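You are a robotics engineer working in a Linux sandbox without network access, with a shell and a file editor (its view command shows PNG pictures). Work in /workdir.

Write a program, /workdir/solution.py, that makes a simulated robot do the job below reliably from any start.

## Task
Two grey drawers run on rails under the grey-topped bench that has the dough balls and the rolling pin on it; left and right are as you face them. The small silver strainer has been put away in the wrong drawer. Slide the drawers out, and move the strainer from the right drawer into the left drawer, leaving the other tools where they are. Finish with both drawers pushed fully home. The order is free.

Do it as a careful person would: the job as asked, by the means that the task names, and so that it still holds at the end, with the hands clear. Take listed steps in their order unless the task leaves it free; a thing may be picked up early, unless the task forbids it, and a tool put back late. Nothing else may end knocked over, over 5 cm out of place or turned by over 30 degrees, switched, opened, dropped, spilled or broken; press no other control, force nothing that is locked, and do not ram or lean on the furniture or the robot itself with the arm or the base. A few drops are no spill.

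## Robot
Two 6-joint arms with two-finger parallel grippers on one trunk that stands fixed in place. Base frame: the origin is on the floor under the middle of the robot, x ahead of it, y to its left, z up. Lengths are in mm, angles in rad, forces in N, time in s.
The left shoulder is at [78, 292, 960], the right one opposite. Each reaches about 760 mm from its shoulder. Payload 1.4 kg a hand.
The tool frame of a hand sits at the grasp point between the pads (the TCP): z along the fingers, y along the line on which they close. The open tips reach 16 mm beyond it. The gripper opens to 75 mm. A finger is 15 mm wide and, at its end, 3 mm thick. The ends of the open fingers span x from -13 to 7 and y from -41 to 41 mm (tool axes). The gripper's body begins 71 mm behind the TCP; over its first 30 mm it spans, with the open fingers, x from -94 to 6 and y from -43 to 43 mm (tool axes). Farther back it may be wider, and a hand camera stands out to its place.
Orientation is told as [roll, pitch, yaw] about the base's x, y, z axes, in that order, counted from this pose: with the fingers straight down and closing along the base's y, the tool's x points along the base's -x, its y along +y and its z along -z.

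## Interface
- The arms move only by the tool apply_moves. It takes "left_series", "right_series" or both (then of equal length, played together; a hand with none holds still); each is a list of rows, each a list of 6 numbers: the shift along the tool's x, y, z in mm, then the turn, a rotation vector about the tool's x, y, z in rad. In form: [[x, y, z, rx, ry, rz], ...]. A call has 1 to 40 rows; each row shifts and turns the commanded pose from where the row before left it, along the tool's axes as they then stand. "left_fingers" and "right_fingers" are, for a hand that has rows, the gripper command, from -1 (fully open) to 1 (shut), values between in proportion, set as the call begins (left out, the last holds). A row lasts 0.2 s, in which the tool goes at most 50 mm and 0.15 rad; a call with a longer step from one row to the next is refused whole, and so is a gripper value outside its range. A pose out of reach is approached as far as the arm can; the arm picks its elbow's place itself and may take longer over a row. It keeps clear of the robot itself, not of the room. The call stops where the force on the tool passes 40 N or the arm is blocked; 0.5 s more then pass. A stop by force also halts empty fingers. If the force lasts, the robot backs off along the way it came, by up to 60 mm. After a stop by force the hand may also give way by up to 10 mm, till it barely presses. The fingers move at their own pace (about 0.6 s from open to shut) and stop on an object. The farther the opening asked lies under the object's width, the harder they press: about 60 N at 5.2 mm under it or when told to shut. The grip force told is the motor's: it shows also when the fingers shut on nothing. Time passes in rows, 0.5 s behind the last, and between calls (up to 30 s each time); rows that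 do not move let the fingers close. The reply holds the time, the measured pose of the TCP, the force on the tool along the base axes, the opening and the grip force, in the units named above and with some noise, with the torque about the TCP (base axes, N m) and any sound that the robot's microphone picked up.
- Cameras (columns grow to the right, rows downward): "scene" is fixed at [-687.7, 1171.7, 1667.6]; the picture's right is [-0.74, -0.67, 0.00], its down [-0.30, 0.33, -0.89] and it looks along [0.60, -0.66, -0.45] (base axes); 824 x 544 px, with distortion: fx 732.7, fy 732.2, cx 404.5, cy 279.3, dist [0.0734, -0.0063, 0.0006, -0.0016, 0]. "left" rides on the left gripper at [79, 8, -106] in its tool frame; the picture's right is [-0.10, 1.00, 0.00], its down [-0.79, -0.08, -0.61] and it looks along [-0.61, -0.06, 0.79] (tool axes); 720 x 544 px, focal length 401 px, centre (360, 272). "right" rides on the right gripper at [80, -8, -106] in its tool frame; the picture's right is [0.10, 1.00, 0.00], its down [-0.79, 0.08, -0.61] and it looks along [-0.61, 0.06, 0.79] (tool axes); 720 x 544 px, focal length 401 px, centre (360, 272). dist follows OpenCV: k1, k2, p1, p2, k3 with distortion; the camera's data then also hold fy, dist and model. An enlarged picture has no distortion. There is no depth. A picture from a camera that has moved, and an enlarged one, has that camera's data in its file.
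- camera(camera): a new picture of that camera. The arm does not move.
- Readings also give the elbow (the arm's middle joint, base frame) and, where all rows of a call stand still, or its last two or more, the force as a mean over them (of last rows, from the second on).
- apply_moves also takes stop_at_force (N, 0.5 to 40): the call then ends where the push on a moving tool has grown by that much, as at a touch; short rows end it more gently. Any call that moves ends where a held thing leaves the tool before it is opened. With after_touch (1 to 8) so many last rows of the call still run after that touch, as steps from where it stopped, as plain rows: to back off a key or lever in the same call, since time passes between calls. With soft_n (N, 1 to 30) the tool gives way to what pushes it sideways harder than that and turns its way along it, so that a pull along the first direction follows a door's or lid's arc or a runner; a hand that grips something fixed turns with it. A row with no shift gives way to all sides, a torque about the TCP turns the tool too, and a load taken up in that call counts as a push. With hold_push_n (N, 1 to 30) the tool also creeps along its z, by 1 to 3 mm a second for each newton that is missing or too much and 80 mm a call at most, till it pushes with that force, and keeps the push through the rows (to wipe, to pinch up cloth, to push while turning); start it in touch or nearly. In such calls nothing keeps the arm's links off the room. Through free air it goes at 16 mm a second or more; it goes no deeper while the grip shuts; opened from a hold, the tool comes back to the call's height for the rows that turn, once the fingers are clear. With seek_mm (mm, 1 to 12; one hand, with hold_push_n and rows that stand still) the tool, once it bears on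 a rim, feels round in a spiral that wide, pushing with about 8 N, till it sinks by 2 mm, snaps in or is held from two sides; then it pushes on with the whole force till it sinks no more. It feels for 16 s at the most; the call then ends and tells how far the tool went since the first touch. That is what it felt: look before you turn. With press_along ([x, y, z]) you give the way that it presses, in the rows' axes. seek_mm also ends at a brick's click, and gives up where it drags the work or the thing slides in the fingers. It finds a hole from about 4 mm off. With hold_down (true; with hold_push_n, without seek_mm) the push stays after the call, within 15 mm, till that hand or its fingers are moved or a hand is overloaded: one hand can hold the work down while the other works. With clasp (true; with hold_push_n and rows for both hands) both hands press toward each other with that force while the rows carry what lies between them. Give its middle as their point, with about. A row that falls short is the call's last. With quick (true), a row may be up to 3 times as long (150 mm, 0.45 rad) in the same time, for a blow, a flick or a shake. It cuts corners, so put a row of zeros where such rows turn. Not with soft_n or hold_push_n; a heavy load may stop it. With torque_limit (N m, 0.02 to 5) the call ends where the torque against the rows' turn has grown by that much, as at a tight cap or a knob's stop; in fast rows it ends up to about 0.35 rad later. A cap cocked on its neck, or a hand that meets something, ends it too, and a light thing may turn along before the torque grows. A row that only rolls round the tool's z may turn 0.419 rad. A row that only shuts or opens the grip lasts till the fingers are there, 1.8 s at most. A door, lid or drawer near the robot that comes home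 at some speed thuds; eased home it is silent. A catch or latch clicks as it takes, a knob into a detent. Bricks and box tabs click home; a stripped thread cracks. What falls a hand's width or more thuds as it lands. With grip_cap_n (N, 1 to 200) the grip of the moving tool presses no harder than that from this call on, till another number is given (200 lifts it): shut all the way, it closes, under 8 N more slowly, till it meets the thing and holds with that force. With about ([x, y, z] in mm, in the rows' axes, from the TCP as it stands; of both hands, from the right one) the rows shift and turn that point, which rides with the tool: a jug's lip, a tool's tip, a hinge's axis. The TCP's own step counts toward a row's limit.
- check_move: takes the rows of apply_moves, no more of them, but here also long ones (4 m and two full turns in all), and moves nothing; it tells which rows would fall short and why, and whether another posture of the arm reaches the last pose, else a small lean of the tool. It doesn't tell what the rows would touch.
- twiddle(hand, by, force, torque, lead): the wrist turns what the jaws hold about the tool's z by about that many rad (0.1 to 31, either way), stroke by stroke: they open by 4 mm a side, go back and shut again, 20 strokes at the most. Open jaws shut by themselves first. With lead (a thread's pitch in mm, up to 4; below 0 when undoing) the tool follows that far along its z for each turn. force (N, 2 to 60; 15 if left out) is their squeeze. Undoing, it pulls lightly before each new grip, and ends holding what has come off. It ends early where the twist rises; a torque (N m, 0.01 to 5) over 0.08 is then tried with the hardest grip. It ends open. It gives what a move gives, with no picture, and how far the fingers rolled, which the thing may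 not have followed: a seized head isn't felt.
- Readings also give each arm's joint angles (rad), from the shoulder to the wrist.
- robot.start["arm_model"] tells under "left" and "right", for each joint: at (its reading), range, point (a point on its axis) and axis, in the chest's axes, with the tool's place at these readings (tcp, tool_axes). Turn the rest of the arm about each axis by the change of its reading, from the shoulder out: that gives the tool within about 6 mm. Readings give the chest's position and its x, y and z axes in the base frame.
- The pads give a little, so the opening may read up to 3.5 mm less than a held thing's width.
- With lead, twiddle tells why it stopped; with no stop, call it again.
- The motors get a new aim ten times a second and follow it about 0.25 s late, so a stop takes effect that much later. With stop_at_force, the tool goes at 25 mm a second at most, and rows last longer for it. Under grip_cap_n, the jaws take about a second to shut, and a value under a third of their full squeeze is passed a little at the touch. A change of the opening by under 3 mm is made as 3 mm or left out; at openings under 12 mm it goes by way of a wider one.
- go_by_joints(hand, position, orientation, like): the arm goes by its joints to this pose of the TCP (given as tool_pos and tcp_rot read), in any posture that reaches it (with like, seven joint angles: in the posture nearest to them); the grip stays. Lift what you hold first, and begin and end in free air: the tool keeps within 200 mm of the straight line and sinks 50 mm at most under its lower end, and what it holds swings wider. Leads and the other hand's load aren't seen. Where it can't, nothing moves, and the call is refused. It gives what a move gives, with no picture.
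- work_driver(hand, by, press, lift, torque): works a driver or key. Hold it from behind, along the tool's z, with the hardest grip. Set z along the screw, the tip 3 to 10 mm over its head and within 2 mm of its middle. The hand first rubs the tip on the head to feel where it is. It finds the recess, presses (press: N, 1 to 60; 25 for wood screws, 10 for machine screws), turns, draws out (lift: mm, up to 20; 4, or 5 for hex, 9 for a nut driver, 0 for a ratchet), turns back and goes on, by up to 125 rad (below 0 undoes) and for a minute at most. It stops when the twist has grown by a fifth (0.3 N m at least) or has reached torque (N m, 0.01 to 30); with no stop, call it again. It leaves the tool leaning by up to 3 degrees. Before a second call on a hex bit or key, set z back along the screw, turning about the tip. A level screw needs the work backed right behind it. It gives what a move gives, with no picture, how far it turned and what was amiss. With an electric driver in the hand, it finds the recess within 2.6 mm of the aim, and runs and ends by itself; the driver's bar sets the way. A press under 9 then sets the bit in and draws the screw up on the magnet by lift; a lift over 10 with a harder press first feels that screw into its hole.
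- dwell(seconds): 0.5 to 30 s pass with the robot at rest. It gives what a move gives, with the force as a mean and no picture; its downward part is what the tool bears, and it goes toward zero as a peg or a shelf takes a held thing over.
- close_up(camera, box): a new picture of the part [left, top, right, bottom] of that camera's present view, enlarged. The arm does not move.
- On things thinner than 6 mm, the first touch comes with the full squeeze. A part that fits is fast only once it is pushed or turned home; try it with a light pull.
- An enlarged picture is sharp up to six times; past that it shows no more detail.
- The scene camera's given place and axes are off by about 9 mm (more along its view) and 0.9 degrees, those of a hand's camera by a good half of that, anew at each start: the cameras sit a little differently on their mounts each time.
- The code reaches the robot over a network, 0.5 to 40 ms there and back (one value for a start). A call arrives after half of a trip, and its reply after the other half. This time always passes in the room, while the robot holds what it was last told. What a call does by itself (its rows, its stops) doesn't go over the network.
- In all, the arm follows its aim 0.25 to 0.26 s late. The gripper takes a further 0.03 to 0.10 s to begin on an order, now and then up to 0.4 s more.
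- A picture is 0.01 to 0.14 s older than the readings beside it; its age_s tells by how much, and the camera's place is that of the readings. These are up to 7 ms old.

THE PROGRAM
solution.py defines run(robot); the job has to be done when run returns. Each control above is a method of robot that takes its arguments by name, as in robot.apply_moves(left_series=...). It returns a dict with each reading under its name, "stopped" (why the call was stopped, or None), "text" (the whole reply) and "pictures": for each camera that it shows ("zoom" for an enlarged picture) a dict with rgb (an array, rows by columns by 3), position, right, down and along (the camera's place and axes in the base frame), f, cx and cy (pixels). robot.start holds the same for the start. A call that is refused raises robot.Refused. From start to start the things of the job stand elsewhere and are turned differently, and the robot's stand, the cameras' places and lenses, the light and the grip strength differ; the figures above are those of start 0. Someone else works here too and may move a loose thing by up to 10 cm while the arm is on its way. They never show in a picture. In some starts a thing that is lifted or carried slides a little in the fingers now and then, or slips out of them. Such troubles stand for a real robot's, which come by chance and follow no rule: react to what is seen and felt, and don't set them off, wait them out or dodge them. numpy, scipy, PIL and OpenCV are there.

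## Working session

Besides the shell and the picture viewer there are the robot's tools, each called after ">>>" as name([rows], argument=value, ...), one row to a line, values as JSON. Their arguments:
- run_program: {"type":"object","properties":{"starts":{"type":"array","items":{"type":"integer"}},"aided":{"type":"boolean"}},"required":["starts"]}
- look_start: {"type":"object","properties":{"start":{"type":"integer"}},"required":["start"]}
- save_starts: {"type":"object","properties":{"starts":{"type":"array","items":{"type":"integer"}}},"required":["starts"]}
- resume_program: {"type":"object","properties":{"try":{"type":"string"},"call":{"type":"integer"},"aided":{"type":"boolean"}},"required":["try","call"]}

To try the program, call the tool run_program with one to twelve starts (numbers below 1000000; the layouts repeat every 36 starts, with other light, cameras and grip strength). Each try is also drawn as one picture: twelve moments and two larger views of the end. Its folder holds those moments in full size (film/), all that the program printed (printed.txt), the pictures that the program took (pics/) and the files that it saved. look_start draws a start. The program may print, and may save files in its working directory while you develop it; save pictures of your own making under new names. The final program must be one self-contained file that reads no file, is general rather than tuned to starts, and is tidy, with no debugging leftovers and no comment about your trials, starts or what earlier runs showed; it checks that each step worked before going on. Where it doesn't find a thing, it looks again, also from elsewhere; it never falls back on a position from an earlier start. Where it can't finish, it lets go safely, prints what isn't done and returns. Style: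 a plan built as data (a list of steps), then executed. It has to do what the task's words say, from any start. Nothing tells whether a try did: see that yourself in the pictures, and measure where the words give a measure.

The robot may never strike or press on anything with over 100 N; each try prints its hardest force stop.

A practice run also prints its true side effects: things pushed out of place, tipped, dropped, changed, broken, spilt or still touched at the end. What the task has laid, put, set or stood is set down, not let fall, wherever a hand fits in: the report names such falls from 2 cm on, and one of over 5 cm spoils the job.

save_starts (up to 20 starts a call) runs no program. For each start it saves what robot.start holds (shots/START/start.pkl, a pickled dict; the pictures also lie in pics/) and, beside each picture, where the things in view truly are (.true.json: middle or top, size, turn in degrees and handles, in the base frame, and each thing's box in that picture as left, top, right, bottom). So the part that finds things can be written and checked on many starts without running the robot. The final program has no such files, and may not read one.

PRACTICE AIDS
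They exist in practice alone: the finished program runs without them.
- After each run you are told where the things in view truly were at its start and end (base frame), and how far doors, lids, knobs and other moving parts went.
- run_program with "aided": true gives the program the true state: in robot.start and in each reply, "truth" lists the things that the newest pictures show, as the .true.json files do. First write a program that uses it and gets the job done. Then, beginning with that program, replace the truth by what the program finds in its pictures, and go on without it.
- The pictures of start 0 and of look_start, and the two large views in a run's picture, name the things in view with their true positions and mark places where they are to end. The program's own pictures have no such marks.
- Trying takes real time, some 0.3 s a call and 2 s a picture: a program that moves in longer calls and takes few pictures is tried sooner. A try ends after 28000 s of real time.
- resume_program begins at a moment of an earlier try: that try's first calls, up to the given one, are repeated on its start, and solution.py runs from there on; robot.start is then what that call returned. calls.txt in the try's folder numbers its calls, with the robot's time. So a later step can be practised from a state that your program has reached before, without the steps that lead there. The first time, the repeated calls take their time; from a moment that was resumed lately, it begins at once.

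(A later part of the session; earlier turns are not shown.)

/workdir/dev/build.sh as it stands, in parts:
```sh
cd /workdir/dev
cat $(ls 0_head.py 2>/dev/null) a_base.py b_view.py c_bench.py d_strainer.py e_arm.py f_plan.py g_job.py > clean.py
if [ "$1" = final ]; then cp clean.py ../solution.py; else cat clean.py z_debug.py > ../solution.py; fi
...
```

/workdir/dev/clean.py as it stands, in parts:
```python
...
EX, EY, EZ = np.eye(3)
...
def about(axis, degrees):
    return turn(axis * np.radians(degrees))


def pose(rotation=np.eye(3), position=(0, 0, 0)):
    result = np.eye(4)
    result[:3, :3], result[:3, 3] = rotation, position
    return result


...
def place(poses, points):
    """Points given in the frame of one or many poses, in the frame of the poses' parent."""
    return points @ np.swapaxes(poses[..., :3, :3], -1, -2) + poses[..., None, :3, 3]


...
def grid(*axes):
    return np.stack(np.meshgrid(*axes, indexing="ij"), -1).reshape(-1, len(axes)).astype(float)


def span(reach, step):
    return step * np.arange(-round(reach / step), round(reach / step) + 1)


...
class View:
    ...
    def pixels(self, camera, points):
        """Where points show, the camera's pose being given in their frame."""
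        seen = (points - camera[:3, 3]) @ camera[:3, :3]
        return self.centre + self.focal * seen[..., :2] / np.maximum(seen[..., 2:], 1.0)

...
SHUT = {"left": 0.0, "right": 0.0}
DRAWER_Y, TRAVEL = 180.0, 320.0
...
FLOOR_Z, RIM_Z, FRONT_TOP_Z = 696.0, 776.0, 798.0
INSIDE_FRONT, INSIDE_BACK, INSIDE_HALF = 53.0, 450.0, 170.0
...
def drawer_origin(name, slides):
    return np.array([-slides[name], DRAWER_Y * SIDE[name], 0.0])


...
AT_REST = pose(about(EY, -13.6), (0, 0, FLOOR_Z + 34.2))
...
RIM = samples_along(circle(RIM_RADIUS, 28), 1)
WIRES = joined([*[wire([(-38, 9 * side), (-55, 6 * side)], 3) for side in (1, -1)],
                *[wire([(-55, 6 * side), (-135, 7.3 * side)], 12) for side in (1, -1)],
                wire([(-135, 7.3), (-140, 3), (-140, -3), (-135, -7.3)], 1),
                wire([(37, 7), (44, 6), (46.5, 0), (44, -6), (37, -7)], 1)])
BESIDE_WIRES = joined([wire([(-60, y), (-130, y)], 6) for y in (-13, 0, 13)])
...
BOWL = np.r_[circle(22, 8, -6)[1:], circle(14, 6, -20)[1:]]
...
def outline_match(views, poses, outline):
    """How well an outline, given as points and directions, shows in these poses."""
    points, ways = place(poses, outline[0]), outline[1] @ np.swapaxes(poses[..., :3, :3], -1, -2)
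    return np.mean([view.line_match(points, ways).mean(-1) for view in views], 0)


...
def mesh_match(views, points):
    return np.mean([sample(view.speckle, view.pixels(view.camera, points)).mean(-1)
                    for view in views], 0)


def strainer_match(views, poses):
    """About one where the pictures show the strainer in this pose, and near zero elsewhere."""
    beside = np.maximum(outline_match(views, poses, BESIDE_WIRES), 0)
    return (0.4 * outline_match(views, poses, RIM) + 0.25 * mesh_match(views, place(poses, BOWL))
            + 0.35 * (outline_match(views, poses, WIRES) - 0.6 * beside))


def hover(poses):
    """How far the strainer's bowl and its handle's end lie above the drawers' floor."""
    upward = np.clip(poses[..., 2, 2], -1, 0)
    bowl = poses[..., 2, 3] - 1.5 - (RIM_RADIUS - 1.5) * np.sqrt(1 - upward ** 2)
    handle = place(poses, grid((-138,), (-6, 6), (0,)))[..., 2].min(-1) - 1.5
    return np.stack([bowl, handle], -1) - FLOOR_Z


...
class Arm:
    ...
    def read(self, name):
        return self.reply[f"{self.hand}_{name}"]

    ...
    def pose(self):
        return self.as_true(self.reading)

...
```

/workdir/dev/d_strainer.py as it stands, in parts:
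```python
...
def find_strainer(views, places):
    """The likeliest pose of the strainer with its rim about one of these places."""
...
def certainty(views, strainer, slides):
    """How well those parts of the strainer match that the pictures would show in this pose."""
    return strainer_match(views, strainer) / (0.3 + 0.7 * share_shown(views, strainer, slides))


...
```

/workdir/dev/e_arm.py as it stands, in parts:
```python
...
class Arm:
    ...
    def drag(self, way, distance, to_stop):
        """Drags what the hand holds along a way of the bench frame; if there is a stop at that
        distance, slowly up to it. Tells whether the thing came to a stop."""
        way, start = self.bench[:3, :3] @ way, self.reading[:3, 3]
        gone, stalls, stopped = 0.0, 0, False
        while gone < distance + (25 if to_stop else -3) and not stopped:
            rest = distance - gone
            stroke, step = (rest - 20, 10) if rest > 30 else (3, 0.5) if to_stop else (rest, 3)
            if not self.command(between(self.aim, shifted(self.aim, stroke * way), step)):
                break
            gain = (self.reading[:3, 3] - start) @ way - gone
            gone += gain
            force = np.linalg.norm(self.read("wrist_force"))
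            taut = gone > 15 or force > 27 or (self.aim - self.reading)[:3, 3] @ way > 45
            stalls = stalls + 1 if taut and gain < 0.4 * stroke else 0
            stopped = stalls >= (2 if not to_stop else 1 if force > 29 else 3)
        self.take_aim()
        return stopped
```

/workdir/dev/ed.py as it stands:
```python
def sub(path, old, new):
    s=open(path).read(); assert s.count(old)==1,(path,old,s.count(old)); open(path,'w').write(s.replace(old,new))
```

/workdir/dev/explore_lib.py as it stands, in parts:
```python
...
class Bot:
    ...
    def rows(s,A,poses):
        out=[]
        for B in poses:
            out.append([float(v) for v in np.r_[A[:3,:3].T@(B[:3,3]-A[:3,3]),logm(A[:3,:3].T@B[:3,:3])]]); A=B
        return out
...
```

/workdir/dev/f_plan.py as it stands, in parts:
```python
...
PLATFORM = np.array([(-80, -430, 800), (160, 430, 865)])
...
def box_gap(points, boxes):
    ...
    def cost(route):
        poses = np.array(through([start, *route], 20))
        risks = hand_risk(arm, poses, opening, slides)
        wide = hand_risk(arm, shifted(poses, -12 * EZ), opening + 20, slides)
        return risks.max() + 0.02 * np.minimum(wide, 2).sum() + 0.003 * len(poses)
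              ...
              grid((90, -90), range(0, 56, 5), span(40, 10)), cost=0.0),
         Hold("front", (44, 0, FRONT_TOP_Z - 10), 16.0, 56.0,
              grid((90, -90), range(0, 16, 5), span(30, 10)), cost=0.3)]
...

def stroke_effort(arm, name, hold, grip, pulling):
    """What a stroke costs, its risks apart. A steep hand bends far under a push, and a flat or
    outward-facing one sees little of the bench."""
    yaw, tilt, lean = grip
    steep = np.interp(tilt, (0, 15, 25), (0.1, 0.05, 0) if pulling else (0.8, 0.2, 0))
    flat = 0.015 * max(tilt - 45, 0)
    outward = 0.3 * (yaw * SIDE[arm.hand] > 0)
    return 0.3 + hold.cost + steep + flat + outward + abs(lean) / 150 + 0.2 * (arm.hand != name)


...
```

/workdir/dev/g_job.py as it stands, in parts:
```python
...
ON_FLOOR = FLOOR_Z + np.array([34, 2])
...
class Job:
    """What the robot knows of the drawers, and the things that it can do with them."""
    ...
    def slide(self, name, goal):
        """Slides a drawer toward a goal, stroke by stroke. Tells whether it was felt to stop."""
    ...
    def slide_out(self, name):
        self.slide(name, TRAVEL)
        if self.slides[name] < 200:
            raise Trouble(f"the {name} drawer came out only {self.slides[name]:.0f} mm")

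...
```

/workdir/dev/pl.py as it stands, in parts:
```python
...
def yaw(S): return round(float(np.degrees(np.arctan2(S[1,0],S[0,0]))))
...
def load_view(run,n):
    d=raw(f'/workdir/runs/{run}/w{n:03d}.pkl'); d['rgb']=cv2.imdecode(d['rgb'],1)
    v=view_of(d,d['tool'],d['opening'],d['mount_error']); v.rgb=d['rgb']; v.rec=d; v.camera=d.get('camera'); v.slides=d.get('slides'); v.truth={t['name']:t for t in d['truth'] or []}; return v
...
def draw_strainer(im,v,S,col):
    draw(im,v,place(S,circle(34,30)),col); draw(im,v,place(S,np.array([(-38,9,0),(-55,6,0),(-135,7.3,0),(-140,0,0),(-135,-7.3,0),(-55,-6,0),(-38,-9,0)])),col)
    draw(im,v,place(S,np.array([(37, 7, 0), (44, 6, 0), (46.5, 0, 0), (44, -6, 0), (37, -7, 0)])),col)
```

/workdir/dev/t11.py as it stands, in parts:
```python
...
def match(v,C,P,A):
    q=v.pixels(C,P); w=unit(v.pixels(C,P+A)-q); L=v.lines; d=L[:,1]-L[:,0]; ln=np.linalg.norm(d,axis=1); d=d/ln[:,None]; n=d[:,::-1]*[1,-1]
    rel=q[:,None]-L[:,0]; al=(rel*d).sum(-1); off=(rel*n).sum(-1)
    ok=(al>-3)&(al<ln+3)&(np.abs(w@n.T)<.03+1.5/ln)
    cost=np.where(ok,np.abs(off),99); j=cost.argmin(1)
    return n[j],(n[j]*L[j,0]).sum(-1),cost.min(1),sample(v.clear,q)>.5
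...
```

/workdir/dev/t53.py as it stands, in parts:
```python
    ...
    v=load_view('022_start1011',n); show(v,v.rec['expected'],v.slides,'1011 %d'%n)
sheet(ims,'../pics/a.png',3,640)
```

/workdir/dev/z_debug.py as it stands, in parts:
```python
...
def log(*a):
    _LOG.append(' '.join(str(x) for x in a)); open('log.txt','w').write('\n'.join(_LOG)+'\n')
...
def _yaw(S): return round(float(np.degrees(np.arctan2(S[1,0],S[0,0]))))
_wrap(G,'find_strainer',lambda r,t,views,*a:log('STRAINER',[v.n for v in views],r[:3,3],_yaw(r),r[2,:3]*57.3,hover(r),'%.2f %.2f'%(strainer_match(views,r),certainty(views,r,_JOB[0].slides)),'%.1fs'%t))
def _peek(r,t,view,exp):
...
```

```bash
cd /workdir; cat > dev/t64.py <<'EOF'
import glob,re
import numpy as np
A=[];rows=[]
for f in sorted(glob.glob('/workdir/runs/0[12]*_start*/log.txt')):
    if int(f.split('/')[3][:3])<17: continue
    L=open(f).read().split('\n'); last=None
    for l in L:
        m=re.match(r'LOOK (\d+) (\w+) (\w+) \[(.*?)\] ([\d.]+) ([\d.]+) corr \[(.*?)\] \[(.*?)\] off \[(.*?)\]',l)
        if m:
            c,r,o=[np.array(m[k].split(),float) for k in (7,8,9)]
            last=(f.split('/')[3],m[1],m[3],m[4],float(m[5]),float(m[6]),c,r,o); A.append(last)
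        m=re.match(r'PEEK \d+ \[(.*?)\] \[(.*?)\]',l)
        if m and last: rows.append((last,np.array(m[1].split(),float),np.array(m[2].split(),float))); last=None
print(len(A),'looks; bad',sum(a[2]=='BAD' for a in A))
for a in A:
    if a[2]=='good' and (np.linalg.norm(a[7])>3 or np.linalg.norm(a[6])>17): print(*a)
print('---- before the pick')
for a,p,r in sorted(rows,key=lambda x:-np.linalg.norm(x[1]))[:18]: print(*a,'PEEK',p,r)
print(len(rows),np.median([np.linalg.norm(x[1]) for x in rows]))
EOF
python3 dev/t64.py | cut -c1-200
```

```text
1007 looks; bad 8
020_start108 13 good 39, 0, 16 0.7 0.71 [-1.8 -3.5  4.8] [-0.5  5.1 -0.5] [ 7.4 -3.8 -0.5]
020_start108 23 good 0, 0, 111 0.83 0.84 [-3.6 -8.3  1.4] [ 4.2  1.3 -2.9] [0.9 3.2 0.2]
020_start108 30 good 13, 0, 96 0.81 0.81 [ 0.5  2.8 -0.6] [-4.6 -2.5 -0.2] [0.4 0.4 0.8]
020_start108 36 good 70, 0, 81 0.78 0.79 [-4.   6.3 -6.5] [ 0.5 -4.6 -2.2] [ 5.8 -8.4  3.5]
020_start112 24 good 0, 0, 56 0.68 0.68 [ -8.6   9.6 -14.3] [ 1.5 -0.3  2.2] [ 5.2 -7.7  8.8]
020_start113 22 good 0, 0, 46 0.56 0.87 [ 5.  19.8 -5.1] [-3.6  1.4  2.1] [ -6.7 -15.9   4.4]
020_start114 38 good 0, 54, 11 0.61 0.75 [  1.9 -17.    0. ] [-0.3  2.2 -0.6] [ 0.2 17.2 -0.7]
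020_start116 11 good 70, 25, 83 0.82 0.83 [ -3.2 -13.3  -3.1] [2.6 2.3 0.1] [-1.6  2.8  0.6]
020_start116 20 good 0, 0, 101 0.67 0.81 [ 8.3 16.4 -5.6] [-2.3 -0.7  3.1] [-9.1 -9.  14.4]
020_start117 24 good 0, 0, 107 0.78 0.79 [-4.1  2.9  1.9] [ 2.6 -2.   1.4] [ 9.7 -1.8 -3.5]
022_start1011 26 good 52, 9, 132 0.89 0.89 [ 10.7 -16.5  16. ] [-0.1  0.8 -1.8] [ 0.5 -0.1 -0.4]
022_start1012 24 good 0, 0, 75 0.91 0.91 [-1.   3.6 -5.1] [0.6 3.9 0.5] [-0.2 -2.1 -0.9]
022_start1013 23 good 0, 0, 49 0.72 0.71 [ 3.3 16.4 -7.9] [-4.3  0.6  1.3] [ -4.3 -12.    9.6]
023_start1020 38 good 0, 0, 87 0.59 0.59 [-2.4 -2.7 -6. ] [ 3.9 -2.9  2.3] [ 3.3 -7.8  7. ]
023_start1020 41 good 79, 12, 159 0.87 0.87 [ 6.8 -4.5  8.5] [-0.7  2.3 -3.8] [-0.7  0.5 -1.8]
023_start1020 50 good 0, 0, 72 0.57 0.58 [-0.4  1.5 -4.4] [ 2.4 -0.8  2.8] [-1.7  2.1  5.3]
023_start1020 57 good 0, 73, 148 0.9 0.9 [ 0.3 -2.1  4.9] [ 0.8  1.7 -2.7] [-0.4  4.   1.5]
023_start1020 60 good 34, 113, 118 0.9 0.9 [-10.8   6.4  12.9] [ 0.3 -0.1  0.2] [0.6 3.8 0.1]
023_start1020 62 good 0, 0, 67 0.39 0.54 [-6.  -2.5 -9.6] [ 2.1 -4.5  1.7] [ 7.6  3.5 10.9]
023_start1020 65 good 75, 10, 134 0.9 0.9 [ 9.3 -2.8 11.7] [-0.2  4.2 -2.6] [ 0.6  0.5 -2.7]
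023_start1020 74 good 0, 0, 75 0.53 0.53 [-1.  -5.5 -6.1] [ 3.9 -3.4  1.9] [ 0.8 -1.5  8. ]
023_start1020 77 good 76, 16, 155 0.87 0.87 [ 7.  -4.8 10.5] [-0.9  2.4 -3.7] [-1.1  0.3 -1.8]
023_start1020 85 good 0, 0, 45 0.49 0.52 [ -8.    2.9 -10. ] [-1.9 -4.4  2.1] [ 8.6  0.7 10.3]
023_start1020 87 good 0, 0, 136 0.84 0.84 [11.6 -5.6  7.5] [ 0.6  4.9 -1.7] [-3.   6.3  2.8]
023_start1023 8 good 70, 60, 50 0.7 0.78 [ -0.8 -20.6   5. ] [ 1.1  1.8 -1.3] [ 0.7 18.6  3.6]
023_start1023 9 good 42, 0, 32 0.44 0.58 [-15.8  13.3   7.8] [-0.1 -0.1  0.2] [ 16.1 -10.4 -11.5]
023_start1023 17 good 0, 73, 118 0.85 0.85 [ 1.4 18.1  0.2] [-1.9  1.9  0.9] [-0.3  0.4  3.3]
023_start1023 22 good 0, 0, 103 0.82 0.82 [ 2.7 -3.2 -7.7] [ 2.9  1.8 -0.5] [11.9 -8.1 -4.1]
023_start1023 33 good 0, 60, 15 0.69 0.8 [  0.7 -18.    0.7] [ 0.7  2.6 -1.3] [-2.4 15.1  0.2]
023_start1024 24 good 0, 1, 86 0.75 0.74 [ -7.7   3.7 -10.8] [ 3.3 -3.2  2.2] [ 8.6 -2.1  5.5]
023_start1024 37 good 0, 46, 7 0.75 0.76 [-3.  -4.9  5.4] [-3.4 -1.2 -0. ] [ 3.5  1.2 -4.7]
023_start1026 15 good 13, 61, 144 0.9 0.89 [-0.5 11.   4. ] [-5.3 -1.2  0.7] [-4.5 -5.   1.2]
023_start1026 32 good 18, 8, 50 0.75 0.75 [ -5.4 -11.7  -1.1] [ 3.6 -0.9 -0.8] [-2.6  2.2  2.2]
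023_start1026 33 good 0, 37, 35 0.95 0.86 [3.2 5.3 4.4] [ 0.5 -3.6 -0.2] [-5.7 -3.1 -2.1]
023_start1026 46 good 41, 54, 107 0.72 0.72 [ 5.8  4.2 -3.8] [ 0.1  2.5 -1.9] [-10.1  -0.9   7.2]
023_start1027 19 good 0, 37, 105 0.87 0.83 [ 4.4  7.6 -9. ] [ 2.6 -2.   0.2] [ 3.  -6.4 -1.5]
023_start1027 23 good 35, 0, 80 0.88 0.88 [-1.5  6.7  4.5] [-2.4  1.6  1.7] [ 6.3 -8.9 -6.4]
023_start1027 38 good 64, 54, 143 0.36 0.71 [-9.2 -2.8 15.7] [ 0.1  0.  -1.6] [ 16.4   5.7 -28.1]
023_start1029 8 good 1, 53, 30 0.57 0.61 [  3.7 -16.1   1.8] [ 2.6  2.  -1.3] [-4.6 18.1  6.4]
023_start1029 21 good 61, 0, 55 0.64 0.87 [  4.5 -17.9 -14.9] [ 3.5  0.7 -2.3] [-5.9 23.4 16.9]
023_start1029 22 good 0, 2, 94 0.81 0.81 [-4.8 10.8  8.6] [-3.1 -0.3  1.4] [-1.  12.6  8.2]
023_start1030 24 good 13, 0, 74 0.79 0.81 [  0.2 -13.2  -1.7] [ 2.7  2.  -0.5] [-2.4 10.5  2.8]
023_start1030 25 good 0, 0, 51 0.67 0.69 [-2.6 12.2  2.7] [-2.3 -4.2  0.8] [-0.  -1.8  0.1]
023_start1030 38 good 61, 0, 61 0.72 0.73 [ -0.1   5.1 -13.9] [ 1.  -2.2 -1.8] [-0.9 -7.1 12.9]
023_start1031 24 good 34, 31, 128 0.8 0.85 [ 6.5 17.2  5. ] [-0.8 -5.   1.6] [-6.5 -9.1  1.7]
024_start1020 24 good 0, 0, 70 0.42 0.56 [-11.5  13.7 -12.7] [ 0.6 -3.3  2.4] [ 11.6 -14.3   9.5]
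024_start1031 24 good 0, 0, 89 0.68 0.68 [ 0.5 15.   2. ] [-1.9 -3.1  3.6] [ 1.1 -8.8  5.6]
024_start110 23 good 0, 0, 53 0.6 0.57 [  1.8   3.2 -12.4] [ 0.4 -1.6  3.2] [4.3 2.1 8.3]
---- before the pick
022_start1011 24 good 0, 0, 165 0.88 0.88 [-0.7 10.5 -4. ] [ 0.2 -0.9  1.8] [ 3.1 -8.3  4.1] PEEK [ 6.3 -8.7  9.1] [-0.8  9.8 -1. ]
020_start112 24 good 0, 0, 56 0.68 0.68 [ -8.6   9.6 -14.3] [ 1.5 -0.3  2.2] [ 5.2 -7.7  8.8] PEEK [-8.1  5.8  3.5] [-0.7 -1.7 -0.6]
023_start1020 74 good 0, 0, 75 0.53 0.53 [-1.  -5.5 -6.1] [ 3.9 -3.4  1.9] [ 0.8 -1.5  8. ] PEEK [ 3.  -9.   2.8] [ 1.1 -0.8 -2.8]
023_start1020 62 good 0, 0, 67 0.39 0.54 [-6.  -2.5 -9.6] [ 2.1 -4.5  1.7] [ 7.6  3.5 10.9] PEEK [ 0.3 -9.2  2.9] [ 0.6 -2.6 -0.7]
023_start1024 24 good 0, 1, 86 0.75 0.74 [ -7.7   3.7 -10.8] [ 3.3 -3.2  2.2] [ 8.6 -2.1  5.5] PEEK [-3.1  8.  -2.9] [ 1.  -0.5 -0.4]
020_start116 20 good 0, 0, 101 0.67 0.81 [ 8.3 16.4 -5.6] [-2.3 -0.7  3.1] [-9.1 -9.  14.4] PEEK [ 6.9 -4.4 -1.3] [-0.9  2.6 -2.7]
020_start113 22 good 0, 0, 46 0.56 0.87 [ 5.  19.8 -5.1] [-3.6  1.4  2.1] [ -6.7 -15.9   4.4] PEEK [-5.  -0.6  6.5] [-1.4 -0.3 -0.6]
024_start1020 24 good 0, 0, 70 0.42 0.56 [-11.5  13.7 -12.7] [ 0.6 -3.3  2.4] [ 11.6 -14.3   9.5] PEEK [-4.3  5.8 -1.8] [-0.2 -2.8 -0.9]
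023_start1031 24 good 34, 31, 128 0.8 0.85 [ 6.5 17.2  5. ] [-0.8 -5.   1.6] [-6.5 -9.1  1.7] PEEK [-0.4 -6.2  0.4] [-2.1 -0.6  0.7]
023_start1021 36 good 0, 0, 102 0.91 0.91 [-3.3  9.2 -3.9] [0.5 1.8 0.3] [ 5.6 -9.   0. ] PEEK [-3.5 -4.8  1.3] [1.1 0.7 1.9]
023_start1026 21 good 0, 0, 77 0.89 0.88 [ 2.8  1.3 -7.9] [ 1.5  1.5 -1.9] [-7.9 -3.2  4.1] PEEK [ 0.5 -5.6 -2. ] [-0.2  0.2 -0.9]
023_start1020 50 good 0, 0, 72 0.57 0.58 [-0.4  1.5 -4.4] [ 2.4 -0.8  2.8] [-1.7  2.1  5.3] PEEK [ 2.6 -3.9  3.6] [ 1.  -0.2 -1.8]
022_start1019 20 good 0, 0, 77 0.65 0.66 [-4.7  7.1  1.9] [ 1.9 -0.9  1.8] [ 6.2 -3.6  0.4] PEEK [ 3.3  1.2 -4.7] [-2.6  1.3  0.6]
023_start1029 22 good 0, 2, 94 0.81 0.81 [-4.8 10.8  8.6] [-3.1 -0.3  1.4] [-1.  12.6  8.2] PEEK [ 1.8 -5.2  1.9] [-0.9 -0.7 -1. ]
023_start1025 24 good 0, 0, 51 0.72 0.72 [-3.4 12.4 -0.5] [-0.3 -1.7  0.8] [ 1.  -2.9  1.4] PEEK [3.  4.4 2.3] [ 0.4  1.7 -1.3]
020_start114 24 good 0, 0, 103 0.84 0.85 [ 6.2  0.6 -2.4] [-0.2 -0.2  1.2] [-1.3 -5.6  2.5] PEEK [-4.6  1.6  3.1] [-0.5 -0.   0.6]
023_start1021 24 good 0, 0, 77 0.75 0.75 [-1.6 -2.5 -0.7] [ 0.4 -1.1 -0.3] [ 0.3 -1.7 -3.2] PEEK [3.1 1.7 4.4] [-0.9  0.8 -0.8]
020_start119 22 good 0, 0, 94 0.85 0.85 [0.5 1.4 3.8] [ 0.2 -0.4  0.8] [ 2.2  4.  -2.3] PEEK [-1.5 -2.   4.7] [ 1.6 -0.9 -1.5]
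41 4.9749371855331
```

```bash
cd /workdir; cat > dev/t65.py <<'EOF'
import glob,re
import numpy as np
n=0;k=0
for f in sorted(glob.glob('/workdir/runs/0[12]*_start*/log.txt')):
    if int(f.split('/')[3][:3])<17: continue
    L=open(f).read().split('\n')
    for i,l in enumerate(L):
        if l.startswith('DRAG') and 'to_stop\': np.True_' in l or l.startswith('TROUBLE in drag'):
            j=i-1; seq=[]
            while j>0 and not L[j].startswith('  follow'):
                m=re.match(r'  \w [\d.]+ (\d+) \[\s*([-\d.]+).*F \[(.*?)\]',L[j])
                if m and m[1]!='0': seq.append('%s/%.0f%s'%(m[2],np.linalg.norm(np.array(m[3].split(),float)),'T' if 'thud' in L[j] else ''))
                j-=1
            n+=1; t=any('T' in s for s in seq); k+=t
            print(f.split('/')[3],' '.join(seq[::-1][-6:]),'FORCE' if l.startswith('TROUBLE') else '')
print(n,k)
EOF
python3 dev/t65.py | tail -75
```

```text
019_start74 -6.3/19 -2.7/25 1.4/14 4.5/19 7.3/21 7.7/30 
019_start78 -6.7/20 -3.9/21 -1.5/21T -0.5/26 -0.3/27 0./31 
019_start78 -1.1/18 1.9/19 3.8/22 4./23 4.3/27 4.6/27 
019_start87 -3.2/19 -0.1/14 1./20 4.6/23 5./27 5.1/32 
019_start87 -3.6/18 -1.3/17 1.2/20 1.5/21 2./22 2.3/23 
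019_start88 -7./19 -3.9/19 -1.6/19 0.7/21 2.1/24 2.3/31 
019_start88 -2.8/13 0.4/12 3.5/14T 3.7/17 3.9/22 4.1/27 
019_start91 -2.9/19 0.1/19 2.5/20 5.7/19T 6.9/27 7.1/31 
019_start91 -3.5/24 -1./23 1.9/29 5./28 5.2/29 5.5/33 
019_start99 -3.6/23 -1./26 1.2/22 4./22T 5./28 5.1/31 
019_start99 -1./12 -0.6/14 1.1/21 1.4/23 1.5/25 1.8/28 
020_start108 -3.4/17 0./16 2.6/19T 2.9/25 3.1/29 3.1/33 
020_start108 -3.2/14 -1.5/14 1.1/18 1.3/23 1.4/24 1.6/26 
020_start109 -3.7/16 -1.9/19 0.6/20 1.1/24 1.1/25 1.4/27 
020_start109 -6./20 -2.7/21 0.7/25 0.8/23 0.9/27 1./30 
020_start110 -7.5/16 -5.1/15 -1.8/14 -0.7/19 -0.6/22 -0.4/26 
020_start110 -5.8/25 -3.8/25 -0.5/25 2.9/27T 3.2/25 3.7/32 
020_start111 -11.4/23 -8.5/24 -6./24 -2.3/23 -0.9/29 -0.6/32 
020_start111 -3.4/15 -0.5/14 0.9/18 1.2/24 1.3/26 1.6/29 
020_start112 -5.4/16 -3.1/15 -1.4/19 -1.3/22 -1.1/27 -1./30 
020_start112 -9.9/20 -5.8/21 -3.2/21 -0./21 0.7/26 0.9/32 
020_start113 -4.2/18 -1.8/17 -0.3/19 -0.1/25 -0.1/28 0.2/30 
020_start113 -6.7/19 -3.2/17 -1.3/16 -0.6/22 -0.4/24 -0.2/27 
020_start114 -2.8/19 -0.7/22 1.4/22T 1.6/26 1.8/28 2./32 
020_start114 -4.8/14 -1.1/14 1./16 1.4/22 1.5/24 1.4/27 
020_start115 -10.6/19 -6.4/18 -4.8/18 -2./18 -0.9/24 -0.7/31 
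020_start115 -13.6/23 -10.5/21 -8./22 -4.3/22 -2.4/22 -1.6/32 
020_start116 -7.3/15 -3.2/14 -0.1/14T 0.4/16 0.8/19 1./21 
020_start116 -7.2/22 -5.2/22 -1.8/21 0.3/22 0.5/27 0.6/30 
020_start117 -4./23 -2.3/22 1.5/23T 1.8/26 1.9/28 2.2/31 
020_start117 -4.2/16 -0.5/14 1.3/14 1.6/25 1.6/27 1.9/33 
020_start118 -3.7/18 -0.5/18 2.1/22T 2.4/23 2.6/26 2.6/30 
020_start118 -2./16 0.2/18 2.7/18 2.9/20 3.1/24 3.2/26 
020_start119 -7.9/18 -4.9/17 -2./18 -0.1/23 0.1/27 0.3/30 
020_start119 -4.8/17 -1.9/18 0.6/18 1.9/24 2.1/27 2.4/30 
022_start1011 -8./21 -4.2/20 -3./21 -1.2/26 -1./29 -0.8/30 
022_start1011 -5.7/19 -2.8/19 -0./20 1.4/23 1.5/27 1.8/30 
022_start1012 -5.4/16 -3.1/15 -0.2/15 0.5/21 0.7/25 0.9/26 
022_start1012 -6./18 -2.1/20 -1./20 3./23T 3.3/28 3.5/31 
022_start1013 -4.7/20 -2.4/21 -1./24 -0.6/27 -0.3/29 0./31 
022_start1013 -8.6/20 -4.2/20 -1.4/21 0.7/24 0.9/26 1.2/30 
022_start1019 -5./19 -2./17 0.6/18T 1.8/19 2./24 2.2/25 
022_start1019 -4.4/21 -1.9/20 1.8/20T 2.5/26 2.6/27 2.8/30 
023_start1021 -7.4/16 -4./17 -0.9/17T -0.3/20 -0.1/24 0.1/27 
023_start1021 -6.3/16 -3.7/19 -0.2/16 1.6/19T 1.9/24 2.1/30 
023_start1022 -9.7/23 -6.1/24 -2.7/20 0.2/22T 0.9/25 1.1/32 
023_start1022 -5.6/15 -1.4/15 0.4/15 0.8/21 0.8/24 0.9/27 
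023_start1023 -8./16 -4.7/16 -1.7/16 2./17 2.3/23 2.6/33 
023_start1023 -1.5/16 0.7/16 3.5/19 3.8/19 4.1/22 4.3/23 
023_start1024 -6.2/17 -2./16 -0./18T 0.2/25 0.4/27 0.7/30 
023_start1024 -5./12 -1.4/12 1.1/12T 2.1/18 2.4/23 2.6/27 
023_start1025 -5.2/16 -2.2/15 0.3/14T 1.5/21 1.7/22 2./26 
023_start1025 -9.8/22 -7.4/22 -3.5/22 -0.7/22 0.8/25 1.1/32 
023_start1026 -5.7/23 -1.9/22 0.4/21 3.9/22 4.8/27 4.9/30 
023_start1026 -7.8/17 -4.7/17 -2.5/19 -2.3/22 -2./25 -1.8/26 
023_start1027 -0.9/18 1.6/18 3.7/21 3.8/25 4./26 4.1/31 
023_start1027 -4.1/15 -1.3/17 1.4/16 2.7/19 3.2/28 3.6/33 
023_start1028 0./22 2.8/16 4.1/21 4.4/24 4.6/26 4.8/32 
023_start1028 -10.2/21 -6.5/22 -2.8/21 -0.3/22 3./22 4.8/26T FORCE
023_start1028 0.3/7 0.7/20 1.1/27 FORCE
023_start1028 6./6 6.3/12 6.9/20 7.1/27 7.2/32 
023_start1029 -10.3/23 -8./22 -5.4/23 -2.3/23 0.2/26 0.3/32 
023_start1029 1.8/23 3.4/23 4.8/25 5./26 5.4/28 5.7/29 
023_start1030 -5.2/13 -3.4/13 0.1/14 0.3/20 0.6/21 0.9/22 
023_start1030 -4./16 -2./24 0.2/23 1.3/26 1.4/28 1.5/29 
023_start1031 -9.4/14 -6.1/17 -2.3/12 -1.1/16 -0.9/23 -0.8/28 
023_start1031 -6.7/19 -3.8/19 -0.7/19 2.7/21T 3./25 3.2/29 
024_start1020 -12.2/23 -8.1/19 -6.2/23 -2.2/21 -0.3/24 -0.1/31 
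024_start1020 -0.3/20 3.8/20 5.3/22 5.5/27 5.6/28 5.9/29 
024_start1031 -3.1/13 -0.5/14 0.9/19 1./22 1.2/27 1.4/30 
024_start1031 -3.7/19 -1.6/18 1.7/19 1.9/23 2.1/25 2.3/28 
024_start110 -74.4/3 -227.3/13 -253.2/18 -255.1/29 FORCE
024_start110 -5.5/16 -2.3/15 0.1/15T 0.9/20 1.1/24 1.3/27 
024_start110 -6.5/25 -4.4/24 -1.8/22 1.4/27 2.8/26 3.1/29 
95 30
```

```bash
cd /workdir/dev; cat > p3.py <<'EOF'
from ed import sub
sub('f_plan.py','''(44, 0, FRONT_TOP_Z - 10), 16.0, 56.0''','''(44, 0, FRONT_TOP_Z - 10), 20.0, 56.0''')
sub('f_plan.py','''def stroke_effort(arm, name, hold, grip, pulling):
''','''def free_travel(bench, name):
    """How far a drawer may come out and still keep clear of the robot."""
    slides = np.arange(TRAVEL, -1, -5)
    outline = np.r_[grid((34,), span(180, 10), (800,)), grid((-6,), span(80, 10), (800,))]
    points = place(bench, outline + drawer_origin(name, SHUT) - slides[:, None, None] * EX)
    return slides[np.argmax(box_gap(points, [PLATFORM]).min(-1) > 25)]


def stroke_effort(arm, name, hold, grip, pulling):
''')
sub('g_job.py','''        self.slide(name, TRAVEL)
''','''        self.slide(name, free_travel(self.arms[0].bench, name))
''')
sub('e_arm.py','''        gone, stalls, stopped = 0.0, 0, False
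''','''        gone, lag, stalls, stopped = 0.0, 0.0, 0, False
''')
sub('e_arm.py','''            rest = distance - gone
            stroke, step = (rest - 20, 10) if rest > 30 else (3, 0.5) if to_stop else (rest, 3)
''','''            rest = distance - gone
            nudge = np.clip(lag / 5, 1.5, 3)  # an arm that lags little soon presses hard
            stroke, step = (rest - 20, 10) if rest > 30 else (nudge, 0.5) if to_stop else (rest, 3)
''')
sub('e_arm.py','''            force = np.linalg.norm(self.read("wrist_force"))
            taut = gone > 15 or force > 27 or (self.aim - self.reading)[:3, 3] @ way > 45
''','''            lag = (self.aim - self.reading)[:3, 3] @ way
            force = np.linalg.norm(self.read("wrist_force"))
            taut = gone > 15 or force > 27 or lag > 45
''')
EOF
PYTHONPATH=. python3 p3.py; sh build.sh; cat d_strainer.py | sed -n 1,157p; cat > t66.py <<'EOF'
exec(open('pl.py').read())
run=sys.argv[1]; ns=[int(x) for x in sys.argv[2].split(',')]
vs=[load_view(run,n) for n in ns]; sl=vs[-1].slides
j=Job.__new__(Job); j.slides=sl; name=sys.argv[3]
depths = np.arange(INSIDE_FRONT + 20, INSIDE_BACK - 30, 3); places = grid(depths, span(INSIDE_HALF + 10, 3), (0,))
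S=find_strainer(vs,places+drawer_origin(name,sl)+ON_FLOOR[0]*EZ); print(S[:3,3],yaw(S),certainty(vs,S,sl))
ims=[]
for v in vs:
    im=v.rgb.copy(); c=v.pixels(v.camera,place(S,np.array([(-40.,0,0)])))[0].astype(int); x0,y0=np.clip(c-130,0,(460,284))
    a=im[y0:y0+260,x0:x0+260].copy(); draw_strainer(im,v,S,(255,255,0)); b=im[y0:y0+260,x0:x0+260]
    ims.append(cv2.resize(np.vstack([a,b]),None,fx=1.4,fy=1.4))
cv2.imwrite('../pics/a.png',np.hstack(ims)[...,::-1])
EOF
OMP_NUM_THREADS=1 python3 t66.py 024_start1020 27,28,29,30 left
```

```text
# ---------------------------------------------------------------------------------------------
# The strainer. Its frame lies in the middle of the rim, with x away from the handle and z out
# of the bowl.
# ---------------------------------------------------------------------------------------------

RIM_RADIUS = 34.0
AT_REST = pose(about(EY, -13.6), (0, 0, FLOOR_Z + 34.2))
OVERTURN = pose(about(EX, 180))
FACE_DOWN = shifted(OVERTURN, (FLOOR_Z + 1.5) * EZ)


def circle(radius, count, height=0.0):
    angles = np.linspace(0, 2 * np.pi, count + 1)
    return np.c_[radius * np.cos(angles), radius * np.sin(angles), np.full(count + 1, height)]


def wire(corners, count):
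    """Samples along a line in the plane of the rim."""
    return samples_along(np.c_[corners, np.zeros(len(corners))], count)


def joined(lines):
    return tuple(np.concatenate(part) for part in zip(*lines))


RIM = samples_along(circle(RIM_RADIUS, 28), 1)
WIRES = joined([*[wire([(-38, 9 * side), (-55, 6 * side)], 3) for side in (1, -1)],
                *[wire([(-55, 6 * side), (-135, 7.3 * side)], 12) for side in (1, -1)],
                wire([(-135, 7.3), (-140, 3), (-140, -3), (-135, -7.3)], 1),
                wire([(37, 7), (44, 6), (46.5, 0), (44, -6), (37, -7)], 1)])
BESIDE_WIRES = joined([wire([(-60, y), (-130, y)], 6) for y in (-13, 0, 13)])
MESH = np.r_[circle(22, 8)[1:], circle(10, 4)[1:]]
BOWL = np.r_[circle(22, 8, -6)[1:], circle(14, 6, -20)[1:]]

# The strainer's body as spheres: centre and radius.
STRAINER_SPHERES = np.array([(*point, 6) for point in circle(30, 12, -3)[1:]]
                            + [(0, 0, -10, 24), (42, 0, 0, 5)]
                            + [(x, y, 0, 1.5) for x in range(-50, -141, -15) for y in (-6, 6)])


def outline_match(views, poses, outline):
    """How well an outline, given as points and directions, shows in these poses."""
    points, ways = place(poses, outline[0]), outline[1] @ np.swapaxes(poses[..., :3, :3], -1, -2)
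    return np.mean([view.line_match(points, ways).mean(-1) for view in views], 0)


def edge_on(views, poses, angle=0.2):
    """The share of the views that look along the strainer's rim, to within about this angle."""
    sights = [unit(poses[..., :3, 3] - view.camera[:3, 3]) for view in views]
    return np.clip(2 - np.abs((sights * poses[..., :3, 2]).sum(-1)) / angle, 0, 1).mean(0)


def mesh_match(views, points):
    return np.mean([sample(view.speckle, view.pixels(view.camera, points)).mean(-1)
                    for view in views], 0)


def strainer_match(views, poses):
    """About one where the pictures show the strainer in this pose, and near zero elsewhere."""
    beside = np.maximum(outline_match(views, poses, BESIDE_WIRES), 0)
    return (0.4 * outline_match(views, poses, RIM) + 0.25 * mesh_match(views, place(poses, BOWL))
            + 0.35 * (outline_match(views, poses, WIRES) - 0.6 * beside))


def hover(poses):
    """How far the strainer's bowl and its handle's end lie above the drawers' floor."""
    upward = np.clip(poses[..., 2, 2], -1, 0)
    bowl = poses[..., 2, 3] - 1.5 - (RIM_RADIUS - 1.5) * np.sqrt(1 - upward ** 2)
    handle = place(poses, grid((-138,), (-6, 6), (0,)))[..., 2].min(-1) - 1.5
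    return np.stack([bowl, handle], -1) - FLOOR_Z


def polish(views, guess, cost):
    """The pose near a guess that the pictures show best, less a cost."""
    random = np.random.default_rng(0)
    best, spread = guess, np.diag([3, 3, 3, 0.06, 0.05, 0.02])
    for _ in range(12):
        moves = random.normal(size=(240, 6)) @ spread
        moves[0] = 0
        poses = poses_of(turn(moves[:, 3:]), moves[:, :3])
        order = np.argsort(cost(best @ poses) - strainer_match(views, best @ poses))[:24]
        middle = moves[order].mean(0)
        best = best @ pose(turn(middle[3:]), middle[:3])
        spread = np.linalg.qr(np.r_[(moves[order] - middle) / np.sqrt(24), 0.35 * spread], "r")
    return best


def find_strainer(views, places):
    """The likeliest pose of the strainer with its rim about one of these places."""
    def unrest(poses):
        heights = hover(poses)
        off_floor = 0.02 * np.log1p((heights / 3) ** 2) + 0.02 * np.maximum(-heights - 2, 0)
        rolled = 0.02 * np.log1p((poses[..., 2, 1] / 0.05) ** 2)
        return off_floor.sum(-1) + rolled + 0.5 * edge_on(views, poses)

    places = places[np.argsort(-mesh_match(views, places[:, None] + MESH))[:2500]]
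    leans = np.r_[[np.zeros(3)], circle(0.25, 8)[1:], circle(0.55, 10)[1:], circle(0.9, 14)[1:]]
    rims = poses_of(turn(leans)[None], places[:, None]).reshape(-1, 4, 4)
    rims = rims[hover(rims @ OVERTURN)[:, 0] > -3]
    scores = (outline_match(views, rims, RIM) * (1 - edge_on(views, rims))
              + 0.6 * mesh_match(views, place(rims, MESH)))
    spins = poses_of(turn(np.radians(np.arange(0, 360, 1.5))[:, None] * EZ), np.zeros(3))
    tips = poses_of(turn(np.radians(span(14, 7))[:, None] * EY), np.zeros(3))
    found = []
    for _ in range(4):
        rim = rims[np.argmax(scores)]
        scores[np.linalg.norm(rims[:, :3, 3] - rim[:3, 3], axis=-1) < 12] = -1
        tries = (rim @ spins[:, None] @ tips).reshape(-1, 4, 4)
        tries = np.r_[tries, tries @ OVERTURN]
        guess = tries[np.argmax(strainer_match(views, tries) - unrest(tries) / 3)]
        found.append(polish(views, guess, unrest))
    return max(found, key=lambda result: strainer_match(views, result) - unrest(result))


def refind_strainer(views, expected):
    """The likeliest pose of the strainer near the expected one, in views from one place. These
    tell little about its distance, and seen edge on it would fit any straight line."""
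    sight = unit(expected[:3, 3] - views[0].camera[:3, 3])

    def surprise(poses):
        shift, turned = (poses - expected)[..., :3, 3], (poses - expected)[..., :3, :3]
        return ((shift ** 2).sum(-1) / 8000 + (shift @ sight) ** 2 / 2500
                + 3 * (turned ** 2).sum((-1, -2)) + 0.3 * edge_on(views, poses, 0.08))

    shifts = grid(span(26, 2), span(26, 2), span(16, 4))
    tries = poses_of(expected[:3, :3], expected[:3, 3] + shifts)
    guesses = [tries[np.argmax(strainer_match([view], tries) - surprise(tries))] for view in views]
    found = [polish(views, guess, surprise) for guess in (expected, *guesses)]
    return max(found, key=lambda result: strainer_match(views, result) - surprise(result))


def share_shown(views, strainer, slides):
    """How much of the strainer the pictures would show in this pose."""
    shown = 0
    for view, (outline, weight) in itertools.product(views, ((RIM, 0.65), (WIRES, 0.35))):
        points = place(strainer, outline[0])
        clear = sample(view.clear, view.pixels(view.camera, points))
        shown += weight * np.mean(clear * in_sight(points, view.camera[:3, 3], slides))
    return shown / len(views)


def certainty(views, strainer, slides):
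    """How well those parts of the strainer match that the pictures would show in this pose."""
    return strainer_match(views, strainer) / (0.3 + 0.7 * share_shown(views, strainer, slides))


def strainer_mask(view, strainer):
    """One in the part of a picture that the strainer takes up."""
    mask = np.zeros(view.grey.shape, np.float32)
    for part in (np.r_[circle(41, 16), circle(33, 12, -22), circle(22, 8, -35), [(52, 0, 0)]],
                 grid((-30, -146), (-14, 14), (-3, 3))):
        pixels = view.pixels(view.camera, place(strainer, part))
        cv2.fillConvexPoly(mask, cv2.convexHull(pixels.astype(np.int32)), 1)
    return mask


[-30.8 232.8 732. ] -6 0.44130770987993795
```

View /workdir/pics/a.png

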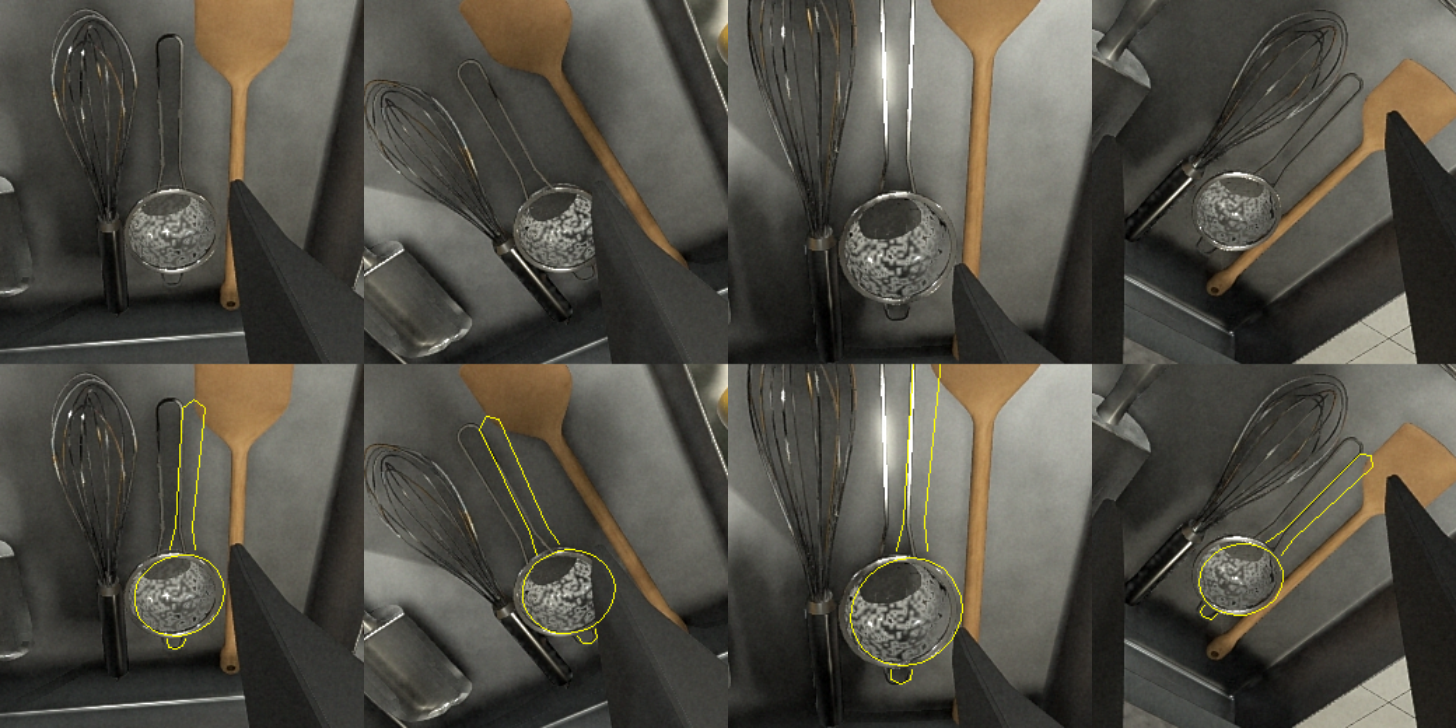

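```bash
cd /workdir/dev; cat > t67.py <<'EOF'
exec(open('pl.py').read())
vs=[load_view('024_start1020',n) for n in (27,28,29,30)]; sl=vs[-1].slides
depths = np.arange(INSIDE_FRONT + 20, INSIDE_BACK - 30, 3); places = grid(depths, span(INSIDE_HALF + 10, 3), (0,))+drawer_origin('left',sl)+ON_FLOOR[0]*EZ
op=polish
def polish(views,guess,cost):
    r=op(views,guess,cost); print('guess',guess[:3,3].round(1),yaw(guess),(guess[2,:3]*57.3).round(),'%.2f'%strainer_match(views,guess),'->',r[:3,3].round(1),yaw(r),(r[2,:3]*57.3).round(),'%.2f %.2f'%(strainer_match(views,r),cost(r))); return r
find_strainer(vs,places)
def unrest(poses):
    heights = hover(poses)
    return (0.02 * np.log1p((heights / 3) ** 2) + 0.02 * np.maximum(-heights - 2, 0)).sum(-1)+0.02 * np.log1p((poses[..., 2, 1] / 0.05) ** 2)
T=pose(about(EZ,-1),(-29,228,0))@AT_REST
r=polish(vs,T,unrest)
for v in vs: print([round(float(outline_match([v],r,o)),2) for o in (RIM,WIRES,BESIDE_WIRES)], round(float(mesh_match([v],place(r,BOWL))),2))
EOF
OMP_NUM_THREADS=1 python3 t67.py; grep -n "def line_match" -B32 -A16 b_view.py
```

```text
guess [-33.3 225.  730. ] -59 [11. 42. 37.] 0.46 -> [-31.8 226.  729.6] -59 [12. 31. 47.] 0.46 0.10
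guess [-18.3 225.  730. ] 155 [13. -5. 56.] 0.35 -> [-20.6 224.9 730.4] 155 [13. -0. 56.] 0.36 0.00
guess [-30.3 237.  730. ] -3 [ 13. -23.  51.] 0.37 -> [-30.8 232.8 732. ] -6 [14. -1. 56.] 0.42 0.01
guess [ -6.3 216.  730. ] -6 [ 9. 26. 50.] 0.35 -> [-11.1 217.5 729.1] -8 [12.  8. 55.] 0.38 0.05
guess [-29.  228.  730.2] -1 [13.  0. 56.] 0.67 -> [-31.2 226.2 731.1] -2 [14. -0. 56.] 0.68 0.00
[0.66, 0.81, 0.29] 0.73
[0.54, 0.79, 0.1] 0.64
[0.78, 0.83, 0.24] 0.7
[0.73, 0.85, 0.25] 0.67
87-            total = total + np.tanh(brightening / 0.08).sum(-1)
88-        return total
89-
90-    def detail(self, blur):
91-        """The strength of fine detail, and its direction as a vector at twice its angle."""
92-        gx, gy = self.slope
93-        xx, xy, yy = [blurred(part, blur) for part in (gx * gx, gx * gy, gy * gy)]
94-        return xx + yy, yy - xx, -2 * xy
95-
96-    @cached_property
97-    def noise(self):
98-        return max(np.quantile(self.detail(1.0)[0][self.clear > 0], 0.3), 2e-5)
99-
100-    @cached_property
101-    def grain(self):
102-        strength, *direction = self.detail(1.0)
103-        return [part / (strength + 5 * self.noise) * self.clear for part in direction]
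104-
105-    @cached_property
106-    def speckle(self):
107-        """Toward one where the picture has fine detail that runs in all directions."""
108-        strength, *direction = self.detail(3.0)
109-        mixed = strength - np.hypot(*direction)
110-        return mixed / (0.25 * strength + 0.75 * mixed + 5 * self.noise) * self.clear
111-
112-    @cached_property
113-    def busy(self):
114-        """One on and near the sharp edges of things, zero on plain surfaces."""
115-        sharp = blurred(sum((slope - blurred(slope, 2.0)) ** 2 for slope in self.slope), 1.0)
116-        edges = sharp > max(6 * np.quantile(sharp[self.clear > 0], 0.3), 0.012 ** 2)
117-        return cv2.morphologyEx(edges.astype(np.float32), cv2.MORPH_CLOSE, np.ones((9, 9)))
118-
119:    def line_match(self, points, ways):
120-        """From -1 to 1, how clearly a line runs through each point in the given direction."""
121-        pixels = self.pixels(self.camera, points)
122-        dx, dy = np.moveaxis(unit(self.pixels(self.camera, points + ways) - pixels), -1, 0)
123-        cosine, sine = self.grain
124-        return sample(cosine, pixels) * (dx * dx - dy * dy) + sample(sine, pixels) * 2 * dx * dy
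125-
126-    @cached_property
127-    def lines(self):
128-        """The straight lines of the room in the picture, as pairs of end pixels."""
129-        even = (255 * (self.grey / 255) ** 0.6).astype(np.uint8)
130-        found = cv2.createLineSegmentDetector(cv2.LSD_REFINE_STD, quant=1.2).detect(even)[0]
131-        ends = np.zeros((0, 2, 2)) if found is None else found.reshape(-1, 2, 2).astype(float)
132-        inner = ends[:, :1] + np.linspace(0.1, 0.9, 5)[:, None] * np.diff(ends, axis=1)
133-        long = np.linalg.norm(ends[:, 1] - ends[:, 0], axis=-1) > 14
134-        return ends[long & (sample(self.clear, inner).mean(-1) > 0.5)]
135-
```

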